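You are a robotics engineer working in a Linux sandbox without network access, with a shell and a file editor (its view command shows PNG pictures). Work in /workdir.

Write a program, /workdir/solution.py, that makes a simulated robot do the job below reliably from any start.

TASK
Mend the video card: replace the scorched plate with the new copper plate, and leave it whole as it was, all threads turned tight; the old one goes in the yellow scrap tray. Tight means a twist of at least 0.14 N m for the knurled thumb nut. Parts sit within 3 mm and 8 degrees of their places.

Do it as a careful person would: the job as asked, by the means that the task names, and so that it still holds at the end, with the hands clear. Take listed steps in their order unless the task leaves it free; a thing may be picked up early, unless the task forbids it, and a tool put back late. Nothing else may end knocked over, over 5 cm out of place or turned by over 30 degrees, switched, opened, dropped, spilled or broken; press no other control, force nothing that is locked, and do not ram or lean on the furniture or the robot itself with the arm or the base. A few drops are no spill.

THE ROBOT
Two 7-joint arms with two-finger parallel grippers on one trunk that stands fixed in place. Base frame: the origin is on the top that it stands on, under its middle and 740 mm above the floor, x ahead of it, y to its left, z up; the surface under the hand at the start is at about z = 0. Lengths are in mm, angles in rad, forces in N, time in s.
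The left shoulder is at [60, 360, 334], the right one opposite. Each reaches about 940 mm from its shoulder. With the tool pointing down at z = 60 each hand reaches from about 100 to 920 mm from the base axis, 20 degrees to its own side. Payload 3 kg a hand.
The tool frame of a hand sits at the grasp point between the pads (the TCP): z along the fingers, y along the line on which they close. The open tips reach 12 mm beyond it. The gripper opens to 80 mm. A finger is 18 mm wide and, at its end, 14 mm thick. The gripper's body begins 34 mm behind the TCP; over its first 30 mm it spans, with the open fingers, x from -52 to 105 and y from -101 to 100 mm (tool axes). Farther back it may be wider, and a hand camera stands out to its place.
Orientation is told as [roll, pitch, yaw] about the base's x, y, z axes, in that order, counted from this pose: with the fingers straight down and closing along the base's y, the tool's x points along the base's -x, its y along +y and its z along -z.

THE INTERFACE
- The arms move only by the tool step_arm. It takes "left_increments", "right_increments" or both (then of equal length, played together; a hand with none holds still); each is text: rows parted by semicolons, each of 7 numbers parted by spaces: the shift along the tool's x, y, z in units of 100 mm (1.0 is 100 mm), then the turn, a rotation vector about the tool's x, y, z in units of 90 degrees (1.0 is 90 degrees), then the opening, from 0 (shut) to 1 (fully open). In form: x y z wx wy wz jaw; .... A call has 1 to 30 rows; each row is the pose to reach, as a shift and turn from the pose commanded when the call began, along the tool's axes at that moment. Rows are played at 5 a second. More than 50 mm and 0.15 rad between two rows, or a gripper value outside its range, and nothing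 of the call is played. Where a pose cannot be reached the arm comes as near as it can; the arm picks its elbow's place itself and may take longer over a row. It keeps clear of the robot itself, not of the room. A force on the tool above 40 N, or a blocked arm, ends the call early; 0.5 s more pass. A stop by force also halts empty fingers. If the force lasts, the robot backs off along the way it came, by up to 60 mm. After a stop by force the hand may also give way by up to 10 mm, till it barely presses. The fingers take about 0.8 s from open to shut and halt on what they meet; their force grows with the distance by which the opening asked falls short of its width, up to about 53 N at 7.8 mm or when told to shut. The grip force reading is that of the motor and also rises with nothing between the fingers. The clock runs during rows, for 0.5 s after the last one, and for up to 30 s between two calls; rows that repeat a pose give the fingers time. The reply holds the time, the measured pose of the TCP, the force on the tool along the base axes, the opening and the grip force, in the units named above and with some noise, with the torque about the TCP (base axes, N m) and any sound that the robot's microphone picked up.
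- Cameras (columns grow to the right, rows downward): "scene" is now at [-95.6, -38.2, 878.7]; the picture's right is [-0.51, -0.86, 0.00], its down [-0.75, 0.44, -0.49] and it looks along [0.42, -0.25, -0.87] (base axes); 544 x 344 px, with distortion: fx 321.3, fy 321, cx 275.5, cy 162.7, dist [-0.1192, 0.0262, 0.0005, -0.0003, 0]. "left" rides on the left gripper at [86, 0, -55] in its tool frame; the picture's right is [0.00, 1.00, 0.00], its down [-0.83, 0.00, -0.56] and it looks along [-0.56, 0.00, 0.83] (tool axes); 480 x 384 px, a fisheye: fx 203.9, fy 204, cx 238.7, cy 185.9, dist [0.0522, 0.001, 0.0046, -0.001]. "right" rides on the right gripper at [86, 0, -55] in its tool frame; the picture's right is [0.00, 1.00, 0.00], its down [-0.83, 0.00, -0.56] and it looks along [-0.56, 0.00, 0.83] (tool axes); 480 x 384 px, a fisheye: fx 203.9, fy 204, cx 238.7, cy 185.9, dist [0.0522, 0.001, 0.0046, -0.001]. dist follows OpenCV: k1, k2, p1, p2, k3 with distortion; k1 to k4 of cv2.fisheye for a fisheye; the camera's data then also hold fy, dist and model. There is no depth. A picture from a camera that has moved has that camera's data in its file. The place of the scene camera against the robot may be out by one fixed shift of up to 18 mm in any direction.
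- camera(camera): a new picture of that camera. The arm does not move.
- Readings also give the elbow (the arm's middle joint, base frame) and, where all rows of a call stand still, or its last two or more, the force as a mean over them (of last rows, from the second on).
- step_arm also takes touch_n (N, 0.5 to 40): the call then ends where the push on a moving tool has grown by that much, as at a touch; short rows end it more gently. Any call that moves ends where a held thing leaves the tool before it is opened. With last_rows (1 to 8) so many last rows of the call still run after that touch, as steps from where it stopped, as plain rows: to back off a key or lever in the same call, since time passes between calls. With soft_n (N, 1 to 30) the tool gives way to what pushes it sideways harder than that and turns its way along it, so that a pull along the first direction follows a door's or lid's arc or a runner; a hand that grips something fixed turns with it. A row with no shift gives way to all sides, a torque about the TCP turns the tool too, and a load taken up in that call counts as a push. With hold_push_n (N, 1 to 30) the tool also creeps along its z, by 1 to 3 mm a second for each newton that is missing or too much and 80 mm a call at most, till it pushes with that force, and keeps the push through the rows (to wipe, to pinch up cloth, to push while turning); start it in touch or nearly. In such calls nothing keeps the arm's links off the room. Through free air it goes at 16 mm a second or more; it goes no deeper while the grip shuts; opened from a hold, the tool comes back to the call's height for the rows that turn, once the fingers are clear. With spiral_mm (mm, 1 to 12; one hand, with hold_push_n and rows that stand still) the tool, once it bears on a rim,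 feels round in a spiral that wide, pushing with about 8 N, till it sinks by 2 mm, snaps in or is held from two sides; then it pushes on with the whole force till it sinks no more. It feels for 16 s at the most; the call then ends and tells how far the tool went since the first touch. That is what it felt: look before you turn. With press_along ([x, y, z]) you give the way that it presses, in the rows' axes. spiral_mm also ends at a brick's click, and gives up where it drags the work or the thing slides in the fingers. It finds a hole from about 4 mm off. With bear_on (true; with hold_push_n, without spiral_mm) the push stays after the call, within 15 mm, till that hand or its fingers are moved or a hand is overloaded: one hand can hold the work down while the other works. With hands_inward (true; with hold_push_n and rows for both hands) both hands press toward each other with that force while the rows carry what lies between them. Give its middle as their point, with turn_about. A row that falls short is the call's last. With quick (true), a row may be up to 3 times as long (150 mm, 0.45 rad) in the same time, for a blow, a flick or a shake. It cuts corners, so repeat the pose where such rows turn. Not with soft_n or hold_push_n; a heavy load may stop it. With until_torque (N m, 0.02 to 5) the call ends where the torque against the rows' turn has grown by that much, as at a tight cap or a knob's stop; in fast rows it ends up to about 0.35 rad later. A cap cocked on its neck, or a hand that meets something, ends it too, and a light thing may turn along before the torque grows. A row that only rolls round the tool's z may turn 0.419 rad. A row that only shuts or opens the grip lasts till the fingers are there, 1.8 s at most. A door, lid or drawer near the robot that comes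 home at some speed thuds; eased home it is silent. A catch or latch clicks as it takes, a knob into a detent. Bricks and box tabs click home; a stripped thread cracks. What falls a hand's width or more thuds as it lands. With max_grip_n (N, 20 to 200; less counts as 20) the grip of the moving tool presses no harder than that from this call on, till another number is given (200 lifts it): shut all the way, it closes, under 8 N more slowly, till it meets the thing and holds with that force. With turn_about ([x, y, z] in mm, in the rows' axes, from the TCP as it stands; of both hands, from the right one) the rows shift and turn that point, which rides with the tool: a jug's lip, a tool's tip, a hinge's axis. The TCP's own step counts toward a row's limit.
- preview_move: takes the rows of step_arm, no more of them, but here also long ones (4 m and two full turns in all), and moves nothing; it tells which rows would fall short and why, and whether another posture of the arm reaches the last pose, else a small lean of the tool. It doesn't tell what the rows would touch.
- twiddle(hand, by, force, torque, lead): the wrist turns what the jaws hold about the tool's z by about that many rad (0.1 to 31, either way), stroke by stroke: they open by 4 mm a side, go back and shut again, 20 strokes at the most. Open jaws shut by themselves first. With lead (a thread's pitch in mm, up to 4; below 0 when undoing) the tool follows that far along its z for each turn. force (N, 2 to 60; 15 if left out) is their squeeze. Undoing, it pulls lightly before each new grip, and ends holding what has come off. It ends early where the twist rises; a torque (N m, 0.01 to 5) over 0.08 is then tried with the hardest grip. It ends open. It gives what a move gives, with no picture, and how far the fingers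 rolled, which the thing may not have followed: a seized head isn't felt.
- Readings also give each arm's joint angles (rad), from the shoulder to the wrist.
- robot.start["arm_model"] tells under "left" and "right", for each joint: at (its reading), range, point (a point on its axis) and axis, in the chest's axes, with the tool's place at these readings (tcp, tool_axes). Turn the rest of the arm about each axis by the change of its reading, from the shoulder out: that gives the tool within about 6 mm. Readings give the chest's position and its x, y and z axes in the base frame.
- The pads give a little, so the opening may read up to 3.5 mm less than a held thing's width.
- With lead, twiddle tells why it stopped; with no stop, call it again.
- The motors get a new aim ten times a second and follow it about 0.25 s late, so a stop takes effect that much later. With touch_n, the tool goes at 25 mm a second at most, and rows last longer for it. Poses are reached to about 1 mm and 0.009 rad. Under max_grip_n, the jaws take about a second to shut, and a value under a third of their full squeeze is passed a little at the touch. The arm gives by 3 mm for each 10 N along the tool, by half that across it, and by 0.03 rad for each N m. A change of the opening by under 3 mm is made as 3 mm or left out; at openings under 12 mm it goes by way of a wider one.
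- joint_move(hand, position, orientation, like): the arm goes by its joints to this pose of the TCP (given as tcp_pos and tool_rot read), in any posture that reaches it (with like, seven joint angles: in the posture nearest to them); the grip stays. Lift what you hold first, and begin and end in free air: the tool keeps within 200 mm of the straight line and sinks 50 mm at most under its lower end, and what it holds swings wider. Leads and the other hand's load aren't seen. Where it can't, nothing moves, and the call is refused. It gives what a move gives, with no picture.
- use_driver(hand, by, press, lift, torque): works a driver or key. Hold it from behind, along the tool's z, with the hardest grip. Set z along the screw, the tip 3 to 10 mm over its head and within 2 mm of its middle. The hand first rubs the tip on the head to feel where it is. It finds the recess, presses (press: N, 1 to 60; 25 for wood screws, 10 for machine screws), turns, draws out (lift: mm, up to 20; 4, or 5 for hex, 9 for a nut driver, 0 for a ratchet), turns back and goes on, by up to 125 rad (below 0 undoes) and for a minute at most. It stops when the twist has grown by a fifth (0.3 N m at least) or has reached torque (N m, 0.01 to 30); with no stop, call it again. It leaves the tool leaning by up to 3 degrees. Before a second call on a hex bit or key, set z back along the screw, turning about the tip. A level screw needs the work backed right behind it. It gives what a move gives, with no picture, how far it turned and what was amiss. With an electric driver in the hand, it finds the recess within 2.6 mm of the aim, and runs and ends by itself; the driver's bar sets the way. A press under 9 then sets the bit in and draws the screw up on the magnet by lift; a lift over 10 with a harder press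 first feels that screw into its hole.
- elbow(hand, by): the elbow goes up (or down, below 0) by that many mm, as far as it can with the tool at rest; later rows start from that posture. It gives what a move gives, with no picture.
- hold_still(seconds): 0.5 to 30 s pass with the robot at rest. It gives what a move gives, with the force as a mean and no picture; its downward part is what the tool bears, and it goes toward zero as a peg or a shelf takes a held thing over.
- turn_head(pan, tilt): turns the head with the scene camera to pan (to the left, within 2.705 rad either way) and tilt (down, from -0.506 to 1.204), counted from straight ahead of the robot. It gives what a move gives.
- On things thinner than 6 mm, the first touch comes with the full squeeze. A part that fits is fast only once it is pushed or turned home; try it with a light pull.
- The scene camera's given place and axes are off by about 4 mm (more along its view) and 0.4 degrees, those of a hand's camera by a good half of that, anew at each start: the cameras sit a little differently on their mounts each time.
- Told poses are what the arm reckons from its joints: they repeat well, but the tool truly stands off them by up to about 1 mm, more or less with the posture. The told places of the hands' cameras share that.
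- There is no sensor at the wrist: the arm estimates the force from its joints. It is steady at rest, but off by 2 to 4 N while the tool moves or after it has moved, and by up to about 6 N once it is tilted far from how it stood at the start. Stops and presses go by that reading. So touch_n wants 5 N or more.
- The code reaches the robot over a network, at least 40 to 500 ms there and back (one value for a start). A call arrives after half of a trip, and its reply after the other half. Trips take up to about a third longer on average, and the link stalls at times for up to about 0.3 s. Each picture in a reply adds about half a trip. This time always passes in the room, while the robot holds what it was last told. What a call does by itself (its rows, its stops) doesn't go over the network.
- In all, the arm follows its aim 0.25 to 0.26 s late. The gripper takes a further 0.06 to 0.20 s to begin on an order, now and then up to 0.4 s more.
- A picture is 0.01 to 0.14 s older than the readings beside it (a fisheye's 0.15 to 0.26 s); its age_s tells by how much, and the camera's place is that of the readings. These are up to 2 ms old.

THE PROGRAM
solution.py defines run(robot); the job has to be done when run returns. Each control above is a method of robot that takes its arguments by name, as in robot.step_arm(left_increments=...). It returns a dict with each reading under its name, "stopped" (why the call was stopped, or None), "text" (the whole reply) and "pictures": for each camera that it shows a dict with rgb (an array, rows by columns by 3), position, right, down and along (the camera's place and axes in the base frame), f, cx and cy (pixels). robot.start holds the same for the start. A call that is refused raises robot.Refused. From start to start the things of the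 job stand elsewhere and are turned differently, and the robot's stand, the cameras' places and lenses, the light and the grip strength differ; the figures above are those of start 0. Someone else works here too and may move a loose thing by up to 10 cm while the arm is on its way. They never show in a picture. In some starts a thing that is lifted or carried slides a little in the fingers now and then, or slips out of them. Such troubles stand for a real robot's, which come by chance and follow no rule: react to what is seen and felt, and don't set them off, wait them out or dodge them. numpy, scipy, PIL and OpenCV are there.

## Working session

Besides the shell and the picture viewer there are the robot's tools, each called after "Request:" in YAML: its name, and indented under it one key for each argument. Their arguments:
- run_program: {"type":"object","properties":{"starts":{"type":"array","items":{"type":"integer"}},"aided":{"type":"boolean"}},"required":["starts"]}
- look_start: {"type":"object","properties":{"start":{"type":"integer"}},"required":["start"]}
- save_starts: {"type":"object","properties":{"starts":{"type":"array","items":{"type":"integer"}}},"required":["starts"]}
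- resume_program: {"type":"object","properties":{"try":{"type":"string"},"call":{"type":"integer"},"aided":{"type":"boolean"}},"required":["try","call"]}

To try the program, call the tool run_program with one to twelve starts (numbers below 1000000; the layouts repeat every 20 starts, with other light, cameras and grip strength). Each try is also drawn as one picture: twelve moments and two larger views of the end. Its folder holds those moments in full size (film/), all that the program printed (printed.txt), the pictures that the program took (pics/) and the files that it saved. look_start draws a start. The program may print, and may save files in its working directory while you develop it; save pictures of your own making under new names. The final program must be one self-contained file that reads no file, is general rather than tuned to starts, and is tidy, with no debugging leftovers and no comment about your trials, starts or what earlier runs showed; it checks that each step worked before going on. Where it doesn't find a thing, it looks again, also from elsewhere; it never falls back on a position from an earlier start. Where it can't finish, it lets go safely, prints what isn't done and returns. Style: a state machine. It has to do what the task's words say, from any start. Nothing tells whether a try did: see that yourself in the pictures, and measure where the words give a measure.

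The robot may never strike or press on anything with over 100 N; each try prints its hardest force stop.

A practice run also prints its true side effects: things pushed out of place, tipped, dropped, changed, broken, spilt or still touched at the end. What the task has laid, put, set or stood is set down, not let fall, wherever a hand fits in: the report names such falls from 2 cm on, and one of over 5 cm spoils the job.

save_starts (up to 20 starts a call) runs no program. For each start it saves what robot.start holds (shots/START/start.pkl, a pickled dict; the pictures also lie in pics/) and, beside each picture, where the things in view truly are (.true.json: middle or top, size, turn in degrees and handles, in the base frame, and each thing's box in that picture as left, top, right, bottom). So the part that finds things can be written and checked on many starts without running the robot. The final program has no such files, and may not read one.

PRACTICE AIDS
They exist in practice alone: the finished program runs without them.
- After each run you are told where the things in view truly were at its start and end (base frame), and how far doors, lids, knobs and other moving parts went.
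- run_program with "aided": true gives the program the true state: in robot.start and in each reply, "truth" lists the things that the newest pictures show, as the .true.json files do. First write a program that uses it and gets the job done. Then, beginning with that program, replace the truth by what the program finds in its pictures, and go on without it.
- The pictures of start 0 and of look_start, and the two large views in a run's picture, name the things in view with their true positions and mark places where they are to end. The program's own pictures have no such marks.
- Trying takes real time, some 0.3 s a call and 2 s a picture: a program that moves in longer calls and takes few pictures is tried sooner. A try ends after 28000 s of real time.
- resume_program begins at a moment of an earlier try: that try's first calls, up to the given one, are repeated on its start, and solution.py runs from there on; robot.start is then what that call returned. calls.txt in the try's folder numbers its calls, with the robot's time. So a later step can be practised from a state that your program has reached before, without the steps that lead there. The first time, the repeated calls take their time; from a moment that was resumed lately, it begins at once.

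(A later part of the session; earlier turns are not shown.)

```bash
cd /workdir && cat src/55_things* src/60_handling*
```

```text
# ----------------------------------------------------------------------------- the things of the job

STUD_SPACING = 86.0
STUD_TOP = 65.5
SHROUD_TOP = 52.0
FAN_TOP = 48.0
SEAT_TOP = 20.0
NUT_TOP = 76.0
NUT_LOOSE_TOP = 81.0
HOLDER_TOP = 19.0
TRAY_FLOOR = 4.0
LEAFLET_WIDTH = 420.0
LEAFLET_LEAN = 0.47


def shroud_outline():
    rim = rectangle(160, 58, 4)
    sides, ends = rim[rim[:, 2] == 0], rim[(rim[:, 2] != 0) & (np.abs(rim[:, 1]) > 11)]
    fans = [wall(circle(x, 22.6, 32, -1), 0, np.nan) for x in (-33, 33)]
    return np.vstack([wall(sides, 0, -10.5), wall(ends, 0, np.nan), *fans])


def sink_outline():
    """Its two eyes and their necks, the fins next to the fans, its sides, and the fans' hubs and screws."""
    ring, neck, block = circle(86, 8, 24), rectangle(158, 13.6, 2), rectangle(125.8, 58, 4)
    fin = block[block[:, 2] > 0] * (1, 1, -1, 1)
    screws = [circle(33 + x, 1.9, 4) + (0, y, 0, 0) for x in (-21.6, 21.6) for y in (-21.6, 21.6)]
    eye = np.vstack([ring[ring[:, 0] > 82], circle(86, 3.1, 12, -1), neck[(neck[:, 0] > 73) & (neck[:, 2] == 0)]])
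    end = np.vstack([wall(eye, -25, -25), wall(fin, -12, -12), wall(np.vstack([circle(33, 8.1, 12), *screws]), 0, 0)])
    return np.vstack([end, end * (-1, 1, -1, 1, 1, 1), wall(block[block[:, 2] == 0][::3], -8, -28)])


def grip_pose(yaw, along, depth, pitch):
    """The tool in a part's frame, with its camera's side raised by pitch and its tips so deep under the top."""
    tip = 12 * math.cos(pitch) + 9 * abs(math.sin(pitch))
    return level(0, 0, 0, yaw) @ level(along, 0, tip - depth) @ FINGERS_DOWN @ pose(turn=(0, pitch, 0))


@dataclasses.dataclass(eq=False)
class Kind:
    """A kind of thing, how it looks and how it is gripped. A thing's pose is that of the middle of its top."""

    size: tuple
    period: float  # the turn that leaves it the same, 0 if any does
    face: tuple  # the part of its top that has its colour
    colour: object
    outline: np.ndarray
    channels: tuple  # images in which its outline may show
    tries: int = 2  # of fitting the outline, from guesses a little apart
    sure: float = 0.45  # the least share of the outline that must show
    blur: float = 0.0  # what one view can't tell of its place
    depth: float = 0.0
    opening: float = 80.0
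    holds: tuple = ()  # (cost, shift along it, pitch) of its grips

    def __post_init__(self):
        self.grips = [(cost, grip_pose(yaw, along, self.depth, pitch)) for cost, along, pitch in self.holds
                      for yaw in self.same_looks()]
        spans = (np.linspace(-side, side, 2 + side // 20) / 2 for side in self.size[:2])
        self.underside = grid(*spans, -self.size[2]).reshape(-1, 3)
        self.body = np.vstack([self.underside * (1, 1, share) for share in (0, 0.5, 1)])

    def same_looks(self):
        return np.arange(0, 2 * math.pi - 0.01, self.period or math.pi / 6)

    def fit(self, views, guess, spread=LYING_FLAT, frame=None):
        """The pose near a guess that fits the views, and how sure it is that this thing lies there."""
        spread = tuple(spread[:5]) + (spread[5] if self.period else 1e-5,)
        axes, chance, best = guess if frame is None else frame, np.random.default_rng(0), (guess, 0.0)
        face = grid(*(np.linspace(-side, side, 8) / 2 for side in self.face))
        for attempt, channel in zip(range(self.tries), itertools.cycle(self.channels)):
            nudge = chance.normal(0, np.minimum(spread, (3, 3, 4, 0.03, 0.03, 0.04))) * (attempt >= len(self.channels))
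            start = axes @ pose(nudge[:3], nudge[3:]) @ inv(axes) @ guess
            place, quality, _ = fit_outline(views, self, channel, start, spread, 7.0, frame)
            if frame is None:
                quality *= min(1.0, float(mean_of(colour_at(views, self.colour, carry(place, face)), least=8)) / 0.45)
            if quality > best[1] + 0.03:
                best = place, quality
            if quality > 0.85:
                break
        return best

    def fit_held(self, view, guess):
        """The same for a thing between the pads, where it can do little but sink and, if it is long, tip."""
        spread = (1.2, 1, 10, 0.005, 0.3 if self.size[0] > 100 else 0.005, 0.01)
        return self.fit([view], guess, spread, level(*view.tool[:3, 3], yaw_of(view.tool)))

    def guesses(self, views, near, z, reach, count=4):
        """Poses at a height round a point where a patch of the thing's colour has about its shape."""
        step = max(2.0, self.face[1] / 12)
        offsets = np.arange(-reach - self.face[0], reach + self.face[0], step)
        points = grid(near[0] + offsets, near[1] + offsets, z)
        seen = mean_of(colour_at(views, self.colour, points), 0).astype(np.float32)
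        half = math.ceil(0.75 * self.face[0] / step) + 3
        patch = grid(*[np.arange(-half, half + 1) * step] * 2)
        yaws, scores = np.arange(0, max(self.period, 0.1), 0.13), []
        for yaw in yaws:
            beyond = (np.abs(carry(level(0, 0, 0, -yaw), patch)[..., :2]) - np.array(self.face) / 2).max(-1)
            inside, round_it = beyond < 0, (beyond > step) & (beyond < 4 * step)
            scores.append(cv2.filter2D(seen, -1, (inside / inside.sum() - round_it / round_it.sum()).astype(np.float32)))
        score = np.max(scores, 0) * (norm(points[..., :2] - near[:2], axis=-1) < reach)
        for _ in range(count):
            cell = np.unravel_index(score.argmax(), score.shape)
            if score[cell] < 0.12:
                return
            yield level(*points[cell], yaws[np.argmax([layer[cell] for layer in scores])])
            score[norm(points - points[cell], axis=-1) < 0.7 * self.face[0]] = 0

    def find(self, views, near, z, reach, spread=LYING_FLAT):
        """The pose of the thing within reach of a point, or None."""
        fits = [self.fit(views, guess, spread) for guess in self.guesses(views, near, z, reach)]
        place, quality = max(fits, key=lambda fit: fit[1], default=(None, 0.0))
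        return place if quality > self.sure else None


NUT_OUTLINE = np.vstack([wall(circle(0, 9.9, 24), 0, 0), wall(circle(0, 2.6, 8, -1), 0, 0)])
PLATE_OUTLINE = np.vstack([wall(rectangle(40, 40, 3), 0, 0), wall(rectangle(40, 40, 3), np.nan, -6)])
PLATE_HOLDS = ((0, 0, 0.0), (5, 0, 0.2), (10, 0, 0.4), (14, 0, 0.5), (17, 0, 0.58), (19, 0, 0.65), (21, 0, 0.72))
SHROUD = Kind((188, 58, 29), math.pi, (160, 58), red, shroud_outline(), (redness,),
              depth=11.0, holds=((0, 0, 0.0), (6, 15, 0.0), (8, 0, 0.15), (9, 25, 0.15), (12, 38, 0.2), (16, 52, 0.25)))
SINK = Kind((188, 58, 28), math.pi, (118, 52), grey, sink_outline(), (any_colour, whiteness), tries=24, sure=0.55,
            depth=24.0, holds=((0, 0, 0.15), (3, 12, 0.2), (6, 24, 0.25), (10, 36, 0.3)))
NUT = Kind((20, 20, 24), 0, (17, 17), pale, NUT_OUTLINE, (whiteness, any_colour), tries=12, sure=0.6, blur=2.5,
           depth=20.0, opening=38.0, holds=((0, 0, 0.0), (5, 0, -0.12), (9, 0, 0.25)))
NEW_PLATE = Kind((40, 40, 6), math.pi / 2, (40, 40), copper, PLATE_OUTLINE, (any_colour, warmth), tries=8,
                 depth=4.5, opening=51.0, holds=PLATE_HOLDS)
OLD_PLATE = Kind((40, 40, 6), math.pi / 2, (40, 40), brown, wall(rectangle(40, 40, 3), 0, np.nan), (warmth, darkness),
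                 blur=2.0, depth=4.5, opening=51.0, holds=PLATE_HOLDS)
TRAY = Kind((104, 104, 24), math.pi / 2, (104, 104), yellow, wall(rectangle(104, 104, 8), 0, -24), (yellowness,))


class Part:
    """A loose thing: where it is, where it was at first, and how far it has been dealt with."""

    def __init__(self, name, kind, room):
        self.name, self.kind, self.room = name, kind, room
        self.place = self.home = None
        self.fitted = self.tight = False

    def put(self, place):
        self.place = place
        self.room.low[self.name] = Box(place, self.kind.size)

    def begin_at(self, place):
        self.home = place
        self.put(place)

    def is_at(self, place, within):
        return norm(self.place[:3, 3] - place[:3, 3]) < within

    def is_parked(self):
        return self.place[2, 3] < self.kind.size[2] + 4


def red_patches(view):
    """Where a view shows large red patches on a blue ground, the likeliest first."""
    count, labels = cv2.connectedComponents(cv2.dilate(red(view).astype(np.uint8), np.ones((3, 3))))
    found = []
    for label in range(1, count):
        pixels = np.argwhere(labels == label)[:, ::-1]
        middle = view.on_plane(pixels.mean(0), SHROUD_TOP)
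        if len(pixels) > 25 and norm(middle[:2]) < 900:
            ground = mean_of(colour_at([view], blue, middle * (1, 1, 0) + grid(*[np.linspace(-130, 130, 14)] * 2)))
            found.append((len(pixels) * (float(ground) + 0.02), middle))
    return [middle for _, middle in sorted(found, key=lambda item: -item[0])]


def find_leaflet(views, card):
    """The pose of the middle of the leaflet's lower edge, with y pointing behind it, or None.

    Seen from the front it is a pale band of known width with the coloured table before and beside it.
    """
    step, half = 5.0, LEAFLET_WIDTH / 2
    offsets = np.arange(-600, 600, step)
    x, y = np.moveaxis(grid(np.arange(-56, 57) * step, np.arange(-8, 9) * step)[..., :2], -1, 0)
    band = (np.abs(x) < half) & (y > 0) & (y < 30)
    before = (np.abs(x) < half) & (y < 0) & (y > -30)
    beside = (np.abs(x) > half + 12) & (np.abs(y - 5) < 20)
    ground = grid(offsets, offsets)
    seen = mean_of(colour_at(views, paper, carry(card, ground)), 0).astype(np.float32)
    best, best_score = None, 0.45
    for yaw in np.arange(-0.7, 0.7, 0.02):
        cells = (carry(level(0, 0, 0, yaw), ground)[..., :2] - offsets[0]) / step
        turned = cv2.remap(seen, cells.astype(np.float32), None, cv2.INTER_LINEAR)
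        inside, *outside = (cv2.filter2D(turned, -1, (part / part.sum()).astype(np.float32))
                            for part in (band, before, beside & (x < 0), beside & (x > 0)))
        score = inside - outside[0] - 0.25 * (outside[1] + outside[2])
        score *= (np.abs(ground[..., 0]) < 250) & (np.abs(ground[..., 1] - 210) < 160)
        cell = np.unravel_index(score.argmax(), score.shape)
        if score[cell] > best_score:
            best, best_score = card @ level(0, 0, 0, yaw) @ level(*ground[cell]), score[cell]
    return best


def leaflet_solids(edge):
    face = edge @ pose(turn=(-LEAFLET_LEAN, 0, 0)) @ level(0, 10, 300)
    return [Box(face, (LEAFLET_WIDTH + 30, 20, 300)), Box(edge @ level(0, 170, 268), (LEAFLET_WIDTH + 30, 70, 268))]


def card_solids(card):
    solids = {'board': Box(card @ level(0, 0, 18), (262, 86, 18))}
    for end in (-1, 1):
        solids[f'stud {end}'] = Box(card @ level(end * STUD_SPACING, 0, STUD_TOP), (4, 4, STUD_TOP))
        solids[f'bracket {end}'] = Box(card @ level(end * 99, 0, 28), (4, 76, 28))
    return solids


# ----------------------------------------------------------------------------- looking round and handling parts

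OVERVIEW_HEIGHT = 325.0
HAND_UNDERSIDE = np.vstack([grid((-30, 0, 30), np.linspace(-100, 100, 9), -34).reshape(-1, 3),
                            grid((-9, 9), (-40, -20, 20, 40), 12).reshape(-1, 3), [(87, 0, -41), (105, 0, -41)]])
DETOURS = [(0, 0), (4, 60), (4, -60), (8, 130), (8, -130)]
FIRM_HOLD = 2.5
NUT_LIFT = 15.0
THREAD_PITCH = 0.7
FLAT_ANGLE = math.pi / 4
TURNING_GAP = 32.0
TURNINGS = [(0, 5, 0.0), (1, 4, 0.0), (3, 3, 0.0), (7, 2, 0.0), (10, 2, 0.2), (10, 2, -0.2),
            (17, 1, 0.0), (19, 1, 0.25), (19, 1, -0.25)]  # (cost, flats in a stroke, pitch)


def underside_with(part, grip):
    """The lowest points of the hand and of the part that it holds, in the tool's frame."""
    return np.vstack([HAND_UNDERSIDE, carry(inv(grip), part.kind.underside)])


def squared(held, grip):
    """How a part sits once the pads have shut on it: they leave it only its shift and turn in their plane."""
    off = held @ grip
    return pose(off[:3, 3] * (1, 0, 1), turn_of(off) * (0, 1, 0)) @ inv(grip)


def cheapest_first(options):
    return sorted(options, key=lambda option: option[0])


class Handling:
    """The working arm's skills: to look round, and to pick up, carry, set down, insert and turn parts."""

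    def __init__(self, arm, room):
        self.arm, self.room = arm, room
        self.carried = None
        self.held = np.eye(4)
        self.pocket = np.eye(4)
        self.chance = np.random.default_rng(0)
        self.variety = 0.0

    def varied(self, options):
        """Options by their cost, which after a trouble is shaken a little so that the next try differs."""
        return cheapest_first((cost + self.variety * self.chance.random(), *rest) for cost, *rest in options)

    def look_round(self, centre, height):
        """Views of a point from above it, or as near as the arm gets, with the hand turned four ways."""
        arm, options = self.arm, []
        yaw, offsets = yaw_of(arm.tool @ FINGERS_DOWN), (0, -40, 40, -90, 90, -150, 150)
        for x, y, turn, lift in itertools.product(offsets, offsets, (0, -1, 1), (0, 50)):
            tool = level(centre[0] + x, centre[1] + y, height + lift, yaw + turn) @ FINGERS_DOWN
            options.append((math.hypot(x, y) * 25 / height + abs(turn) + lift / 5, [tool], None))
        arm.get_ready(self.varied(options), wanted=3)
        arm.set_jaw(80)
        views, stand = [arm.look()], arm.joints
        for turn in (1, 2, 3, -1, -2, -3):
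            posture = stand + np.eye(7)[6] * turn * 1.35 * np.sign(stand[6] + 0.8)
            if len(views) < 4 and self.room.slack(arm.hand, posture, travelling=True) > 0 and arm.travel(posture):
                arm.set_jaw(80)
                views.append(arm.look())
        return views

    def clears_rim(self, tool):
        """The plate's pocket has notches for the fingers only on two sides."""
        local = inv(self.pocket) @ tool
        return norm(local[:3, 3]) > 20 or abs(local[1, 1]) > 0.9

    def choices(self, part, grips, targets, start=None):
        """Grips and targets that the hand has room for, as (cost, want of room, grip, target, first and last pose)."""
        for grip_cost, grip in grips:
            first = part.place @ grip if start is None else start
            if start is None and not (self.clears_rim(first) and self.room.can_reach(self.arm.hand, way_up(self.arm.hand, first)[::-1])):
                continue
            lasts = [target @ grip for _, target in targets]
            for (target_cost, target), last, slack in zip(targets, lasts, self.room.hand_slack(lasts)):
                want = max(0.0, AMPLE_SLACK - slack)
                if slack > (0 if start is None else -4) and self.clears_rim(last):
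                    yield grip_cost + target_cost + want + 3 * gap(first, last)[1], want, grip, target, first, last

    def skims(self, part, grips, targets, start=None):
        """The ways to bring a part low over the table, from where it lies or from a tool's pose that holds it."""
        room, hand = self.room, self.arm.hand
        choices = [(cost + detour_cost, detour, *rest) for cost, *rest in self.choices(part, grips, targets, start)
                   for detour_cost, detour in DETOURS]
        for cost, detour, want, grip, target, first, last in self.varied(choices)[:2500]:
            chord = last[:2, 3] - first[:2, 3]
            aside = np.array([-chord[1], chord[0]]) * detour / max(norm(chord), 60)
            way = room.skim([first, shifted(blend(first, last, 0.5), *aside), last], underside_with(part, grip))
            if room.tall_slack(carry_each(way, carry(inv(grip), part.kind.body)), -2.0).min() > 0:
                lead_in = way_up(hand, first)[::-1] if start is None else [first]
                yield cost - want, lead_in + way + way_up(hand, last), (grip, target, way)

    def way_down(self, part, grip, tool):
        """Poses from the height of travel down to a tool's; near the table they keep a held part straight."""
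        above = self.room.skim([tool], underside_with(part, grip))[0]
        return way_up(self.arm.hand, above)[::-1] + [tool]

    def lifts(self, part, targets):
        """The ways to lift a part high, with grips that can come down on a target from there."""
        room, hand, usable = self.room, self.arm.hand, []
        for cost, _, grip, target, first, last in self.varied(self.choices(part, part.kind.grips, targets))[:600]:
            if not any(grip is known for known in usable) and room.can_reach(hand, self.way_down(part, grip, last)):
                usable.append(grip)
                yield cost, self.way_down(part, grip, first), (grip, target, None)

    def confirm(self, part, within=7.0):
        """Looks whether a part lies where it is thought to, and notes its exact place."""
        place, quality = part.kind.fit([self.arm.look()], part.place)
        distance, angle = gap(place, part.place)
        if quality < part.kind.sure or distance > within or angle > 0.15:
            raise Trouble(f'the {part.name} is not where it was')
        if distance > part.kind.blur:
            part.place = place

    def straddle(self, part, grip):
        """From above a part, brings the open fingers round it."""
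        arm, kind = self.arm, part.kind
        arm.hover(part.place @ grip, kind.depth + 22, jaw=kind.opening / 80, rest=2)
        self.confirm(part)
        target = part.place @ grip
        arm.hover(target, kind.depth + 10)
        if not arm.hover(target, 0, speed=20, rest=1, touch_n=7):
            raise Trouble(f'the fingers met something at the {part.name}')
        arm.settle(target, close=0.5)

    def holds(self, kind):
        return kind.size[1] - 5 < self.arm.width < kind.size[1] + 3

    def fetch(self, part, targets):
        """Picks a part up with a grip that lets it be brought to one of the targets; gives how far it slid."""
        arm, kind = self.arm, part.kind
        self.room.low.pop(part.name, None)
        try:
            try:
                grip = arm.get_ready(self.skims(part, kind.grips, targets))[0]
            except NoWay:
                grip = arm.get_ready(self.lifts(part, targets))[0]
            self.straddle(part, grip)
            arm.set_jaw(0, max_grip_n=FULL_GRIP)
            if not self.holds(kind):
                raise Trouble(f'the fingers missed the {part.name}')
        finally:
            part.put(part.place)
        return self.lift(part, grip)

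    def lift(self, part, grip):
        """Lifts a part that the fingers have shut on clear of what is round it; gives how far it slid."""
        arm, start = self.arm, self.arm.aim
        self.held = squared(inv(arm.tool) @ part.place, grip)
        self.carried, part.fitted = part, False
        del self.room.low[part.name]
        arm.move(*self.room.skim([start], underside_with(part, grip)), speed=25, rest=1, touch_n=14)
        if arm.stopped and self.holds(part.kind):
            arm.lower(arm.aim[2, 3] - start[2, 3] + 1)
            self.release()
            raise Trouble(f'the {part.name} does not come away')
        self.check_hold()
        return self.slide()

    def check_hold(self):
        part = self.carried
        part.place = self.arm.tool @ self.held
        if not self.holds(part.kind):
            self.carried = None
            raise Trouble(f'the {part.name} slipped out of the fingers')

    def slide(self):
        """Looks at the held part and notes how it sits; gives how far it has slid, inf where that doesn't show."""
        kind = self.carried.kind
        place, quality = kind.fit_held(self.arm.look(), self.arm.tool @ self.held)
        held = squared(inv(self.arm.tool) @ place, inv(self.held))
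        slid = norm(carry(held, kind.underside) - carry(self.held, kind.underside), axis=-1).max()
        if quality < kind.sure or gap(held, self.held)[0] > kind.depth:
            return math.inf
        if slid > FIRM_HOLD:
            self.held = held
        return slid

    def bring(self, targets):
        """Carries the held part to above one of the targets, and gives that."""
        arm, part, grip = self.arm, self.carried, inv(self.held)
        try:
            _, target, way = arm.way_on(self.skims(part, [(0, grip)], targets, arm.aim))
        except NoWay:
            self.room.load = carry(self.held, part.kind.body)
            try:
                target = arm.get_ready(self.varied((cost, self.way_down(part, grip, target @ grip), target)
                                                   for cost, target in targets if self.clears_rim(target @ grip)))
            finally:
                self.room.load = np.zeros((0, 3))
            way = self.room.skim([target @ grip], underside_with(part, grip))
        arrived = arm.move(*way, speed=110, rest=2)
        self.check_hold()
        if not arrived:
            raise Trouble(f'the {self.carried.name} was held up on its way')
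        return target

    def height_over(self, target):
        return (self.arm.tool @ self.held)[2, 3] - target[2, 3]

    def set_down(self, target):
        """Lowers the held part till it stands on something, and lets go."""
        arm = self.arm
        touched = arm.lower(max(1.0, self.height_over(target) - 10), 6, speed=25) or arm.lower(25, 6, speed=12)
        self.check_hold()
        if not touched or self.height_over(target) > 11:
            self.room.low[f'blocked {len(self.room.low)}'] = Box(target, self.carried.kind.size)
            raise Trouble(f'the {self.carried.name} did not come to stand')
        self.release()

    def open_fingers(self):
        """Opens the fingers clear of whatever may be between them."""
        self.arm.set_jaw(max(self.arm.width + 11, NUT.opening))

    def release(self):
        arm, part = self.arm, self.carried
        part.put(arm.tool @ self.held)
        self.carried = None
        arm.set_jaw(part.kind.opening)
        arm.rise(speed=70, rest=2)

    def insert(self, target, entry, play):
        """Lowers the held part into a seat that begins so high above its target; tells whether it is home."""
        arm, kind = self.arm, self.carried.kind
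        ready = shifted(target, z=entry + 4) @ inv(self.held)
        arm.move(shifted(ready, z=4), ready, speed=40, rest=1, touch_n=7)
        arm.settle(ready, lever=kind.size[0] / 2)
        if not arm.lower(min(entry + 8, 12), speed=8) and entry > 4:
            arm.lower(entry - 4, speed=15)
        self.check_hold()
        if self.height_over(target) > play:
            arm.feel_round(3)
            self.check_hold()
        return self.height_over(target) <= play

    def take_up_turning(self, nut, way):
        """Brings the open fingers round a nut with as much room to turn as can be had; gives the grip and the stroke."""
        options = []
        for (cost, flats, pitch), yaw in itertools.product(TURNINGS, np.linspace(0, 2 * math.pi, 48, endpoint=False)):
            grip, stroke = grip_pose(yaw, 0, NUT.depth, pitch), way * flats * FLAT_ANGLE
            tool = nut.place @ grip
            turning = [tool] + rolled(tool, stroke)
            want = max(0.0, AMPLE_SLACK - self.room.hand_slack(turning).min())
            turning = turning[:-1:2] + turning[-1:]
            path = way_up(self.arm.hand, tool)[:0:-1] + turning + turning[-2::-1]
            way_off = turning[1:] + way_up(self.arm.hand, shifted(turning[-1], z=NUT_LIFT)) if way < 0 else []
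            options.append((cost + want, path + way_off, (grip, stroke)))
        grip, stroke = self.arm.get_ready(self.varied(options))
        self.straddle(nut, grip)
        return grip, stroke

    def turn(self, nut, start, stroke, squeeze):
        """Shuts the fingers on a nut and turns it as far as its thread leads; gives the start of the next stroke."""
        top = nut.place[2, 3]
        rise = np.clip(top - stroke * THREAD_PITCH / (2 * math.pi), NUT_TOP, NUT_LOOSE_TOP) - top
        tools = [start] + rolled(start, stroke, rise)
        arrived = self.arm.play([(tool, 0.0) for tool in tools + tools[-1:]], max_grip_n=squeeze)
        if not arrived or not self.holds(NUT):
            raise Trouble(f'the fingers could not turn the {nut.name}')
        nut.put(shifted(nut.place, z=rise))
        return shifted(start, z=rise)

    def wind_back(self, start, stroke):
        """Opens the fingers and rolls back to the start of a stroke."""
        tools = [self.arm.aim] + rolled(start, stroke)[-2::-1] + [start]
        if not self.arm.play([(tool, TURNING_GAP / 80) for tool in tools]):
            raise Trouble('the hand was held up at the nut')
```

```bash
cd /workdir && cat src/70_job*
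```

```text
# ----------------------------------------------------------------------------- the job

MOST_TROUBLES_IN_A_STEP = 8
MOST_TROUBLES = 30
MOST_TURNS = 14
TIGHT_TWIST = 0.17
TIGHTENING_GRIP = 32


class State(enum.Enum):
    SURVEY = 'find the card, the tray and the copper plate'
    UNDO_NUT = 'undo the thumb nuts'
    PARK_NUT = 'take the thumb nuts off'
    PARK_COOLER = 'take the shroud and the heat sink off'
    SCRAP_OLD_PLATE = 'put the scorched plate in the tray'
    FIT_NEW_PLATE = 'fit the copper plate'
    SEAT_COOLER = 'put the heat sink and the shroud back'
    SET_NUT = 'put the thumb nuts back'
    TIGHTEN_NUT = 'turn the thumb nuts tight'
    INSPECT = 'check the card'
    RECOVER = 'put things right after a trouble'
    DONE = 'done'


class Job:
    """The state machine. A state's method does one step and checks it; what is known then gives the next state."""

    def __init__(self, robot):
        self.robot, self.room = robot, Room()
        self.arms = {hand: Arm(robot, hand, self.room) for hand in SIDE}
        self.hand = Handling(self.arms['right'], self.room)
        self.card, self.views = None, []
        self.shroud = Part('shroud', SHROUD, self.room)
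        self.sink = Part('heat sink', SINK, self.room)
        self.old_plate = Part('scorched plate', OLD_PLATE, self.room)
        self.new_plate = Part('copper plate', NEW_PLATE, self.room)
        self.tray = Part('tray', TRAY, self.room)
        self.nuts = [Part(name, NUT, self.room) for name in ('first nut', 'second nut')]
        self.surveyed = self.inspected = False
        self.part, self.trouble = None, None

    @property
    def arm(self):
        return self.hand.arm

    def on_card(self, z, along=0.0):
        return self.card @ level(along, 0, z)

    def is_on_stud(self, nut):
        return nut is not self.hand.carried and nut.is_at(shifted(nut.home, z=2), 8)

    def next_step(self):
        """The state that comes next, and the part that it deals with."""
        if not self.surveyed:
            return State.SURVEY, None
        if not self.new_plate.fitted:
            for nut in self.nuts:
                if not nut.is_parked():
                    return (State.UNDO_NUT if self.is_on_stud(nut) else State.PARK_NUT), nut
            for part in (self.shroud, self.sink):
                if not part.is_parked():
                    return State.PARK_COOLER, part
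            if not self.old_plate.fitted:
                return State.SCRAP_OLD_PLATE, self.old_plate
            return State.FIT_NEW_PLATE, self.new_plate
        for part in (self.sink, self.shroud):
            if not part.fitted:
                return State.SEAT_COOLER, part
        for nut in reversed(self.nuts):
            if not nut.tight:
                return (State.TIGHTEN_NUT if self.is_on_stud(nut) else State.SET_NUT), nut
        return (State.DONE if self.inspected else State.INSPECT), None

    def run(self):
        troubles = []
        step = state = State.SURVEY
        while state is not State.DONE:
            self.hand.variety = 4.0 * troubles.count((step, self.part))
            try:
                getattr(self, state.name.lower())()
            except (Trouble, self.robot.Refused) as trouble:
                print(f'Trouble at "{state.value}": {trouble}.')
                troubles.append((step, self.part))
                if troubles.count(troubles[-1]) > MOST_TROUBLES_IN_A_STEP or len(troubles) > MOST_TROUBLES:
                    break
                self.trouble, state = trouble, State.RECOVER
            else:
                step, self.part = self.next_step()
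                state = step
        self.let_go()
        steps = list(State)
        left = [later.value for later in steps[steps.index(step):steps.index(State.RECOVER)]]
        print('Not done: ' + '; '.join(left) + '.' if left else 'The card is mended.')

    def let_go(self):
        """Sets down what the hand may still hold, and takes the hand away."""
        hand, arm = self.hand, self.arm
        with contextlib.suppress(Trouble, self.robot.Refused):
            if hand.carried is not None:
                self.lay_aside(self.parking_spots(hand.carried))
        with contextlib.suppress(Trouble, self.robot.Refused):
            if hand.carried is not None:
                arm.lower(arm.aim[2, 3] - 12, 6, speed=20)
                hand.release()
            hand.open_fingers()
            arm.stand_by()

    # ---- finding things

    def use(self, hand):
        """Makes one arm the working one, with the other out of its way."""
        self.arms[other(hand)].stand_by()
        self.hand.arm = self.arms[hand]

    def head_views(self):
        yield View(self.robot.camera(camera='scene')['pictures']['scene'])
        for arm in self.arms.values():
            arm.stand_by()
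        for pan, tilt in ((0, 1.2), (-0.9, 1.1), (0.9, 1.1), (0, 0.8), (-1.8, 1.1), (1.8, 1.1)):
            self.robot.turn_head(pan=pan, tilt=tilt)
            yield View(self.robot.camera(camera='scene')['pictures']['scene'])

    def calibrate(self, views, place):
        """Corrects the working camera's mount from views of the shroud; gives that one's pose, or None."""
        place, quality, shift = fit_outline(views, SHROUD, redness, place, calibrate=True)
        if quality < 0.7:
            return None
        self.arm.lens_shift = shift
        return place

    def calibrate_closely(self, views):
        """Adds views from near to those from high up; gives the shroud's pose."""
        place = self.calibrate(views + self.hand.look_round(self.shroud.place[:3, 3], TRAVEL_HEIGHT + 5), self.shroud.place)
        if place is None:
            raise Trouble('the shroud does not show clearly')
        self.arm.calibrated = True
        return place

    def change_hands(self, part):
        """Lets the other arm go on if it can reach a part."""
        hand, room = self.arm.hand, self.room_at_rest()
        if not any(room.can_reach(other(hand), way_up(other(hand), part.place @ grip)[::-1]) for _, grip in part.kind.grips):
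            return
        self.use(other(hand))
        try:
            if not self.arm.calibrated:
                self.calibrate_closely(self.hand.look_round(self.shroud.place[:3, 3], OVERVIEW_HEIGHT))
        except Trouble:
            self.use(hand)

    def overview(self, hand, spot):
        """Looks down on a spot with one hand; gives the card's pose if it lies there."""
        self.use(hand)
        self.views = self.hand.look_round(spot, OVERVIEW_HEIGHT)
        for guess in list(SHROUD.guesses(self.views, spot, SHROUD_TOP, 200)):
            place = self.calibrate(self.views, guess)
            if place is not None:
                return at_height(place, 0)
        return None

    def find_card(self):
        for head_view in self.head_views():
            for spot in red_patches(head_view)[:1]:
                card = self.overview(min(SIDE, key=lambda hand: norm(spot - shoulder(hand))), spot)
                if card is not None:
                    return card
        raise Trouble('the card is not to be seen')

    def room_at_rest(self):
        """The room with nothing low on the table and the arms out of each other's way."""
        room = copy.copy(self.room)
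        room.low, room.joints = {}, {side: REST for side in SIDE}
        return room

    def ease(self, hand):
        """How well an arm reaches the places of the job."""
        room = self.room_at_rest()
        parts = [self.sink, self.new_plate, self.old_plate, *self.nuts]
        reached = [np.mean([room.can_stand(hand, part.place @ grip) for _, grip in part.kind.grips]) for part in parts]
        reached.append(np.mean([room.can_stand(hand, self.tray.place @ grip) for _, grip in OLD_PLATE.grips]))
        return float(np.log(np.array(reached) + 0.001).sum()) + (0.5 if hand == self.arm.hand else 0.0)

    def note_card(self, card):
        self.card = card
        self.room.work = card[:2, 3]
        self.room.low.update(card_solids(card))
        self.shroud.begin_at(self.on_card(SHROUD_TOP))
        self.sink.begin_at(self.on_card(FAN_TOP))
        self.old_plate.begin_at(self.on_card(SEAT_TOP))
        self.hand.pocket = self.old_plate.home
        for nut, end in zip(self.nuts, (1, -1)):
            nut.begin_at(self.on_card(NUT_TOP, end * STUD_SPACING))

    def locate(self, part):
        """Looks for a part round where it was last, first from near, then from high up.

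        It is taken to lie flat at a height that is known unless another pose fits clearly better.
        """
        kind = part.kind
        heights = {round(part.place[2, 3]), kind.size[2], round(part.home[2, 3])}
        taken = [nut for nut in self.nuts if kind is NUT and nut is not part]
        for height, reach in ((170, 150), (OVERVIEW_HEIGHT, 400)):
            views, fits = self.hand.look_round(part.place[:2, 3], height), []
            guesses = [guess for z in heights for guess in kind.guesses(views, part.place[:3, 3], z, reach)]
            for guess in [level(*part.place[:3, 3], yaw_of(part.place))] + guesses:
                for spread, doubt in ((LYING_FLAT, 0.0), (ANY_POSE, 0.12)):
                    place, quality = kind.fit(views, guess, spread)
                    if quality > kind.sure and not any(nut.is_at(place, 12) for nut in taken):
                        fits.append((quality - doubt, place))
            if fits:
                place = max(fits, key=lambda fit: fit[0])[1]
                place = min((way for _, way in any_way_round(kind, [(0, place)])), key=lambda way: gap(way, part.place)[1])
                part.put(place if tilt_of(place) > 0.12 else level(*place[:3, 3], yaw_of(place)))
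                return
        raise Trouble(f'the {part.name} is not to be seen')

    def parking_spots(self, part):
        """Free places on the table for a part, as (cost, pose)."""
        step, kind = 5, part.kind
        offsets = np.arange(-440, 441, step)
        ground = carry(self.card, grid(offsets, offsets))
        free = (np.nan_to_num(colour_at(self.views, bare, ground)).max(0) > 0.5).astype(np.uint8)
        free = cv2.distanceTransform(cv2.morphologyEx(free, cv2.MORPH_CLOSE, np.ones((5, 5))), cv2.DIST_L2, 5) * step
        for solid in [solid for name, solid in self.room.low.items() if name != part.name] + self.room.tall:
            free = np.minimum(free, solid.ground_distance(ground))
        cells = np.argwhere(norm(ground - self.card[:3, 3], axis=-1)[::3, ::3] < 330) * 3
        where = ground[cells[:, 0], cells[:, 1]]
        reach = norm((where - shoulder(self.arm.hand))[:, :2], axis=-1)
        effort = (norm(where - part.place[:3, 3], axis=-1) / 30 + np.maximum(np.abs(reach - 430) - 170, 0) / 8
                  + np.maximum(110 - self.room.tall_slack(where[:, None] + (0, 0, 90), 0), 0) / 5)
        spots = []
        for yaw in np.arange(0, max(kind.period, 0.1), math.pi / 6):
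            under = cells[:, None] + np.round(carry(level(0, 0, 0, yaw), kind.underside)[:, 1::-1] / step).astype(int)
            least = free[under[..., 0], under[..., 1]].min(-1)
            cost = np.where(least < 25, np.inf, effort + np.maximum(60 - least, 0) / 4)
            for _ in range(5 if kind.period else 12):
                best = cost.argmin()
                if np.isfinite(cost[best]):
                    spots.append((cost[best], level(*where[best, :2], kind.size[2], yaw_of(self.card) + yaw)))
                    cost[norm(where - where[best], axis=-1) < 50] = np.inf
        if not spots:
            raise Trouble('there is no free place on the table')
        cheapest = min(cost for cost, _ in spots)
        return any_way_round(kind, [(cost - cheapest, spot) for cost, spot in spots])

    def tray_spots(self):
        floor = at_height(self.tray.place, TRAY_FLOOR + OLD_PLATE.size[2])
        return any_way_round(OLD_PLATE, [(0, floor), (2, floor @ level(0, 0, 0, math.pi / 4))])

    # ---- the states

    def survey(self):
        self.room.work = None
        for arm in self.arms.values():
            arm.rise(OVERVIEW_HEIGHT + 20)
        card = self.find_card()
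        tray = TRAY.find(self.views, card[:3, 3], TRAY.size[2], 450)
        plate = NEW_PLATE.find(self.views, card[:3, 3], HOLDER_TOP, 420)
        if tray is None or plate is None:
            raise Trouble('the tray or the copper plate is not to be seen')
        if (inv(card) @ tray)[1, 3] < 0:
            card = card @ level(0, 0, 0, math.pi)
        leaflet = find_leaflet(self.views, card)
        if leaflet is None:
            raise Trouble('the leaflet is not to be seen')
        self.room.tall = leaflet_solids(leaflet)
        self.tray.begin_at(tray)
        self.new_plate.begin_at(plate)
        self.note_card(card)
        best = max(SIDE, key=self.ease)
        if best != self.arm.hand and self.overview(best, card[:3, 3]) is None:
            raise Trouble('the other hand does not see the card')
        self.note_card(at_height(self.calibrate_closely(self.views), 0))
        self.surveyed = True

    def undo_nut(self):
        """Ends with the nut in the hand, so that it can't catch in its thread again."""
        hand, arm, nut = self.hand, self.arm, self.part
        grip, stroke = hand.take_up_turning(nut, -1)
        start = arm.aim
        for _ in np.arange(0, MOST_TURNS, -stroke / (2 * math.pi)):
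            start = hand.turn(nut, start, stroke, FULL_GRIP)
            if nut.place[2, 3] > NUT_LOOSE_TOP - 1:
                gripped, z = arm.aim, arm.tool[2, 3]
                if arm.move(shifted(gripped, z=5), speed=5, rest=1, touch_n=12) and arm.tool[2, 3] - z > 3:
                    nut.put(arm.tool @ inv(grip))
                    hand.lift(nut, grip)
                    return
                arm.move(gripped)
            hand.wind_back(start, stroke)
        raise Trouble('the nut does not come off')

    def lay_aside(self, spots):
        """Sets the held part down on the table and looks where it lies."""
        hand, part = self.hand, self.hand.carried
        spot = hand.bring(spots)
        hand.set_down(spot)
        part.put(level(*part.place[:2, 3], spot[2, 3], yaw_of(part.place)))
        hand.confirm(part, 12)
        part.put(part.place)

    def keep_spot_for(self, part):
        """Marks the place where a part of the cooler is likely to be put once what lies on it is off."""
        room, low = self.room, self.room.low
        over = [self.shroud, part] + [nut for nut in self.nuts if not nut.is_parked()]
        room.low = {name: solid for name, solid in low.items() if name not in [upper.name for upper in over]}
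        try:
            plans = room.plans(self.arm.hand, self.hand.skims(part, part.kind.grips, self.parking_spots(part)), 2)
        finally:
            room.low = low
        if plans:
            room.low['kept for the ' + part.name] = Box(plans[0][2][1], part.kind.size)

    def park(self, part):
        for later in (self.sink, self.shroud):
            if later is not part and not later.is_parked() and 'kept for the ' + later.name not in self.room.low:
                self.keep_spot_for(later)
        self.room.low.pop('kept for the ' + part.name, None)
        spots = self.parking_spots(part)
        if self.hand.carried is None:
            self.hand.fetch(part, spots)
        self.lay_aside(spots)

    def park_nut(self):
        self.park(self.part)

    def park_cooler(self):
        self.park(self.part)

    def scrap_old_plate(self):
        hand, plate = self.hand, self.old_plate
        hand.fetch(plate, self.tray_spots())
        spot = hand.bring(self.tray_spots())
        hand.confirm(self.tray, 12)
        hand.set_down(spot)
        plate.put(at_height(plate.place, spot[2, 3]))
        hand.confirm(plate, 15)
        plate.fitted = True

    def fit(self, part, seats, entry, play):
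        """Fetches a part and lowers it into one of its seats, unless it has slid in the fingers."""
        hand = self.hand
        slid = hand.fetch(part, seats)
        if slid <= FIRM_HOLD:
            seat = hand.bring(seats)
            slid = hand.slide()
        if slid > FIRM_HOLD:
            raise Trouble(f'the {part.name} slid in the fingers')
        if not hand.insert(seat, entry, play):
            raise Trouble(f'the {part.name} does not go into its place')
        hand.release()
        part.put(seat)
        hand.confirm(part, 3)
        part.fitted = True

    def fit_new_plate(self):
        self.fit(self.new_plate, any_way_round(NEW_PLATE, [(0, self.on_card(SEAT_TOP))]), 3, 1.5)

    def seat_cooler(self):
        foot = self.part.home[2, 3] - self.part.kind.size[2]
        self.fit(self.part, [(0, self.part.home)], STUD_TOP - foot, 2.0)

    def set_nut(self):
        seats = any_way_round(NUT, [(0, at_height(self.part.home, NUT_LOOSE_TOP))])
        self.fit(self.part, seats, STUD_TOP + NUT.size[2] - NUT_LOOSE_TOP, 3.5)

    def tighten_nut(self):
        """Turns till the pads slip round the nut, which they do well before its thread would strip.

        The twist's reading drifts as the arm moves, so only the twist that goes when the fingers open counts.
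        It rises and falls as the pads pass the nut's corners, so the strokes differ in length.
        """
        hand, arm, nut = self.hand, self.arm, self.part
        _, longest = hand.take_up_turning(nut, 1)
        start, turns, twists = arm.aim, 0.0, []
        while sum(twist > TIGHT_TWIST for twist in twists) < 3:
            if turns > MOST_TURNS:
                raise Trouble('the nut does not come tight')
            seated = nut.place[2, 3] < NUT_TOP + 1
            stroke = longest - seated * (len(twists) % 3) * FLAT_ANGLE / 3
            start = hand.turn(nut, start, stroke, TIGHTENING_GRIP + 4 * max(0.0, turns - 10))
            turns += stroke / (2 * math.pi)
            gripping = arm.twist
            arm.set_jaw(TURNING_GAP)
            twists.append(gripping - arm.twist)
            hand.wind_back(start, stroke)
        print(f'The {nut.name} is tight with {sorted(twists)[-2]:.2f} N m.')
        nut.put(nut.home)
        nut.tight = True

    def inspect(self):
        views = self.hand.look_round(self.card[:3, 3], TRAVEL_HEIGHT + 15)
        for part in (*self.nuts, self.shroud):
            place, quality = part.kind.fit(views, part.home, ANY_POSE)
            if quality < part.kind.sure or norm(place[:3, 3] - part.home[:3, 3]) > 2.5:
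                self.part, part.tight = part, False
                raise Trouble(f'the {part.name} does not sit as it did')
        self.inspected = True

    def recover(self):
        hand = self.hand
        if hand.carried is not None:
            self.lay_aside(self.parking_spots(hand.carried))
        else:
            hand.open_fingers()
            if self.part is not None and isinstance(self.trouble, NoWay):
                self.change_hands(self.part)
            elif self.part is not None:
                self.locate(self.part)
        if self.part is self.old_plate:
            self.locate(self.tray)


def any_way_round(kind, targets):
    return [(cost, target @ level(0, 0, 0, yaw)) for cost, target in targets for yaw in kind.same_looks()]


def run(robot):
    Job(robot).run()
```

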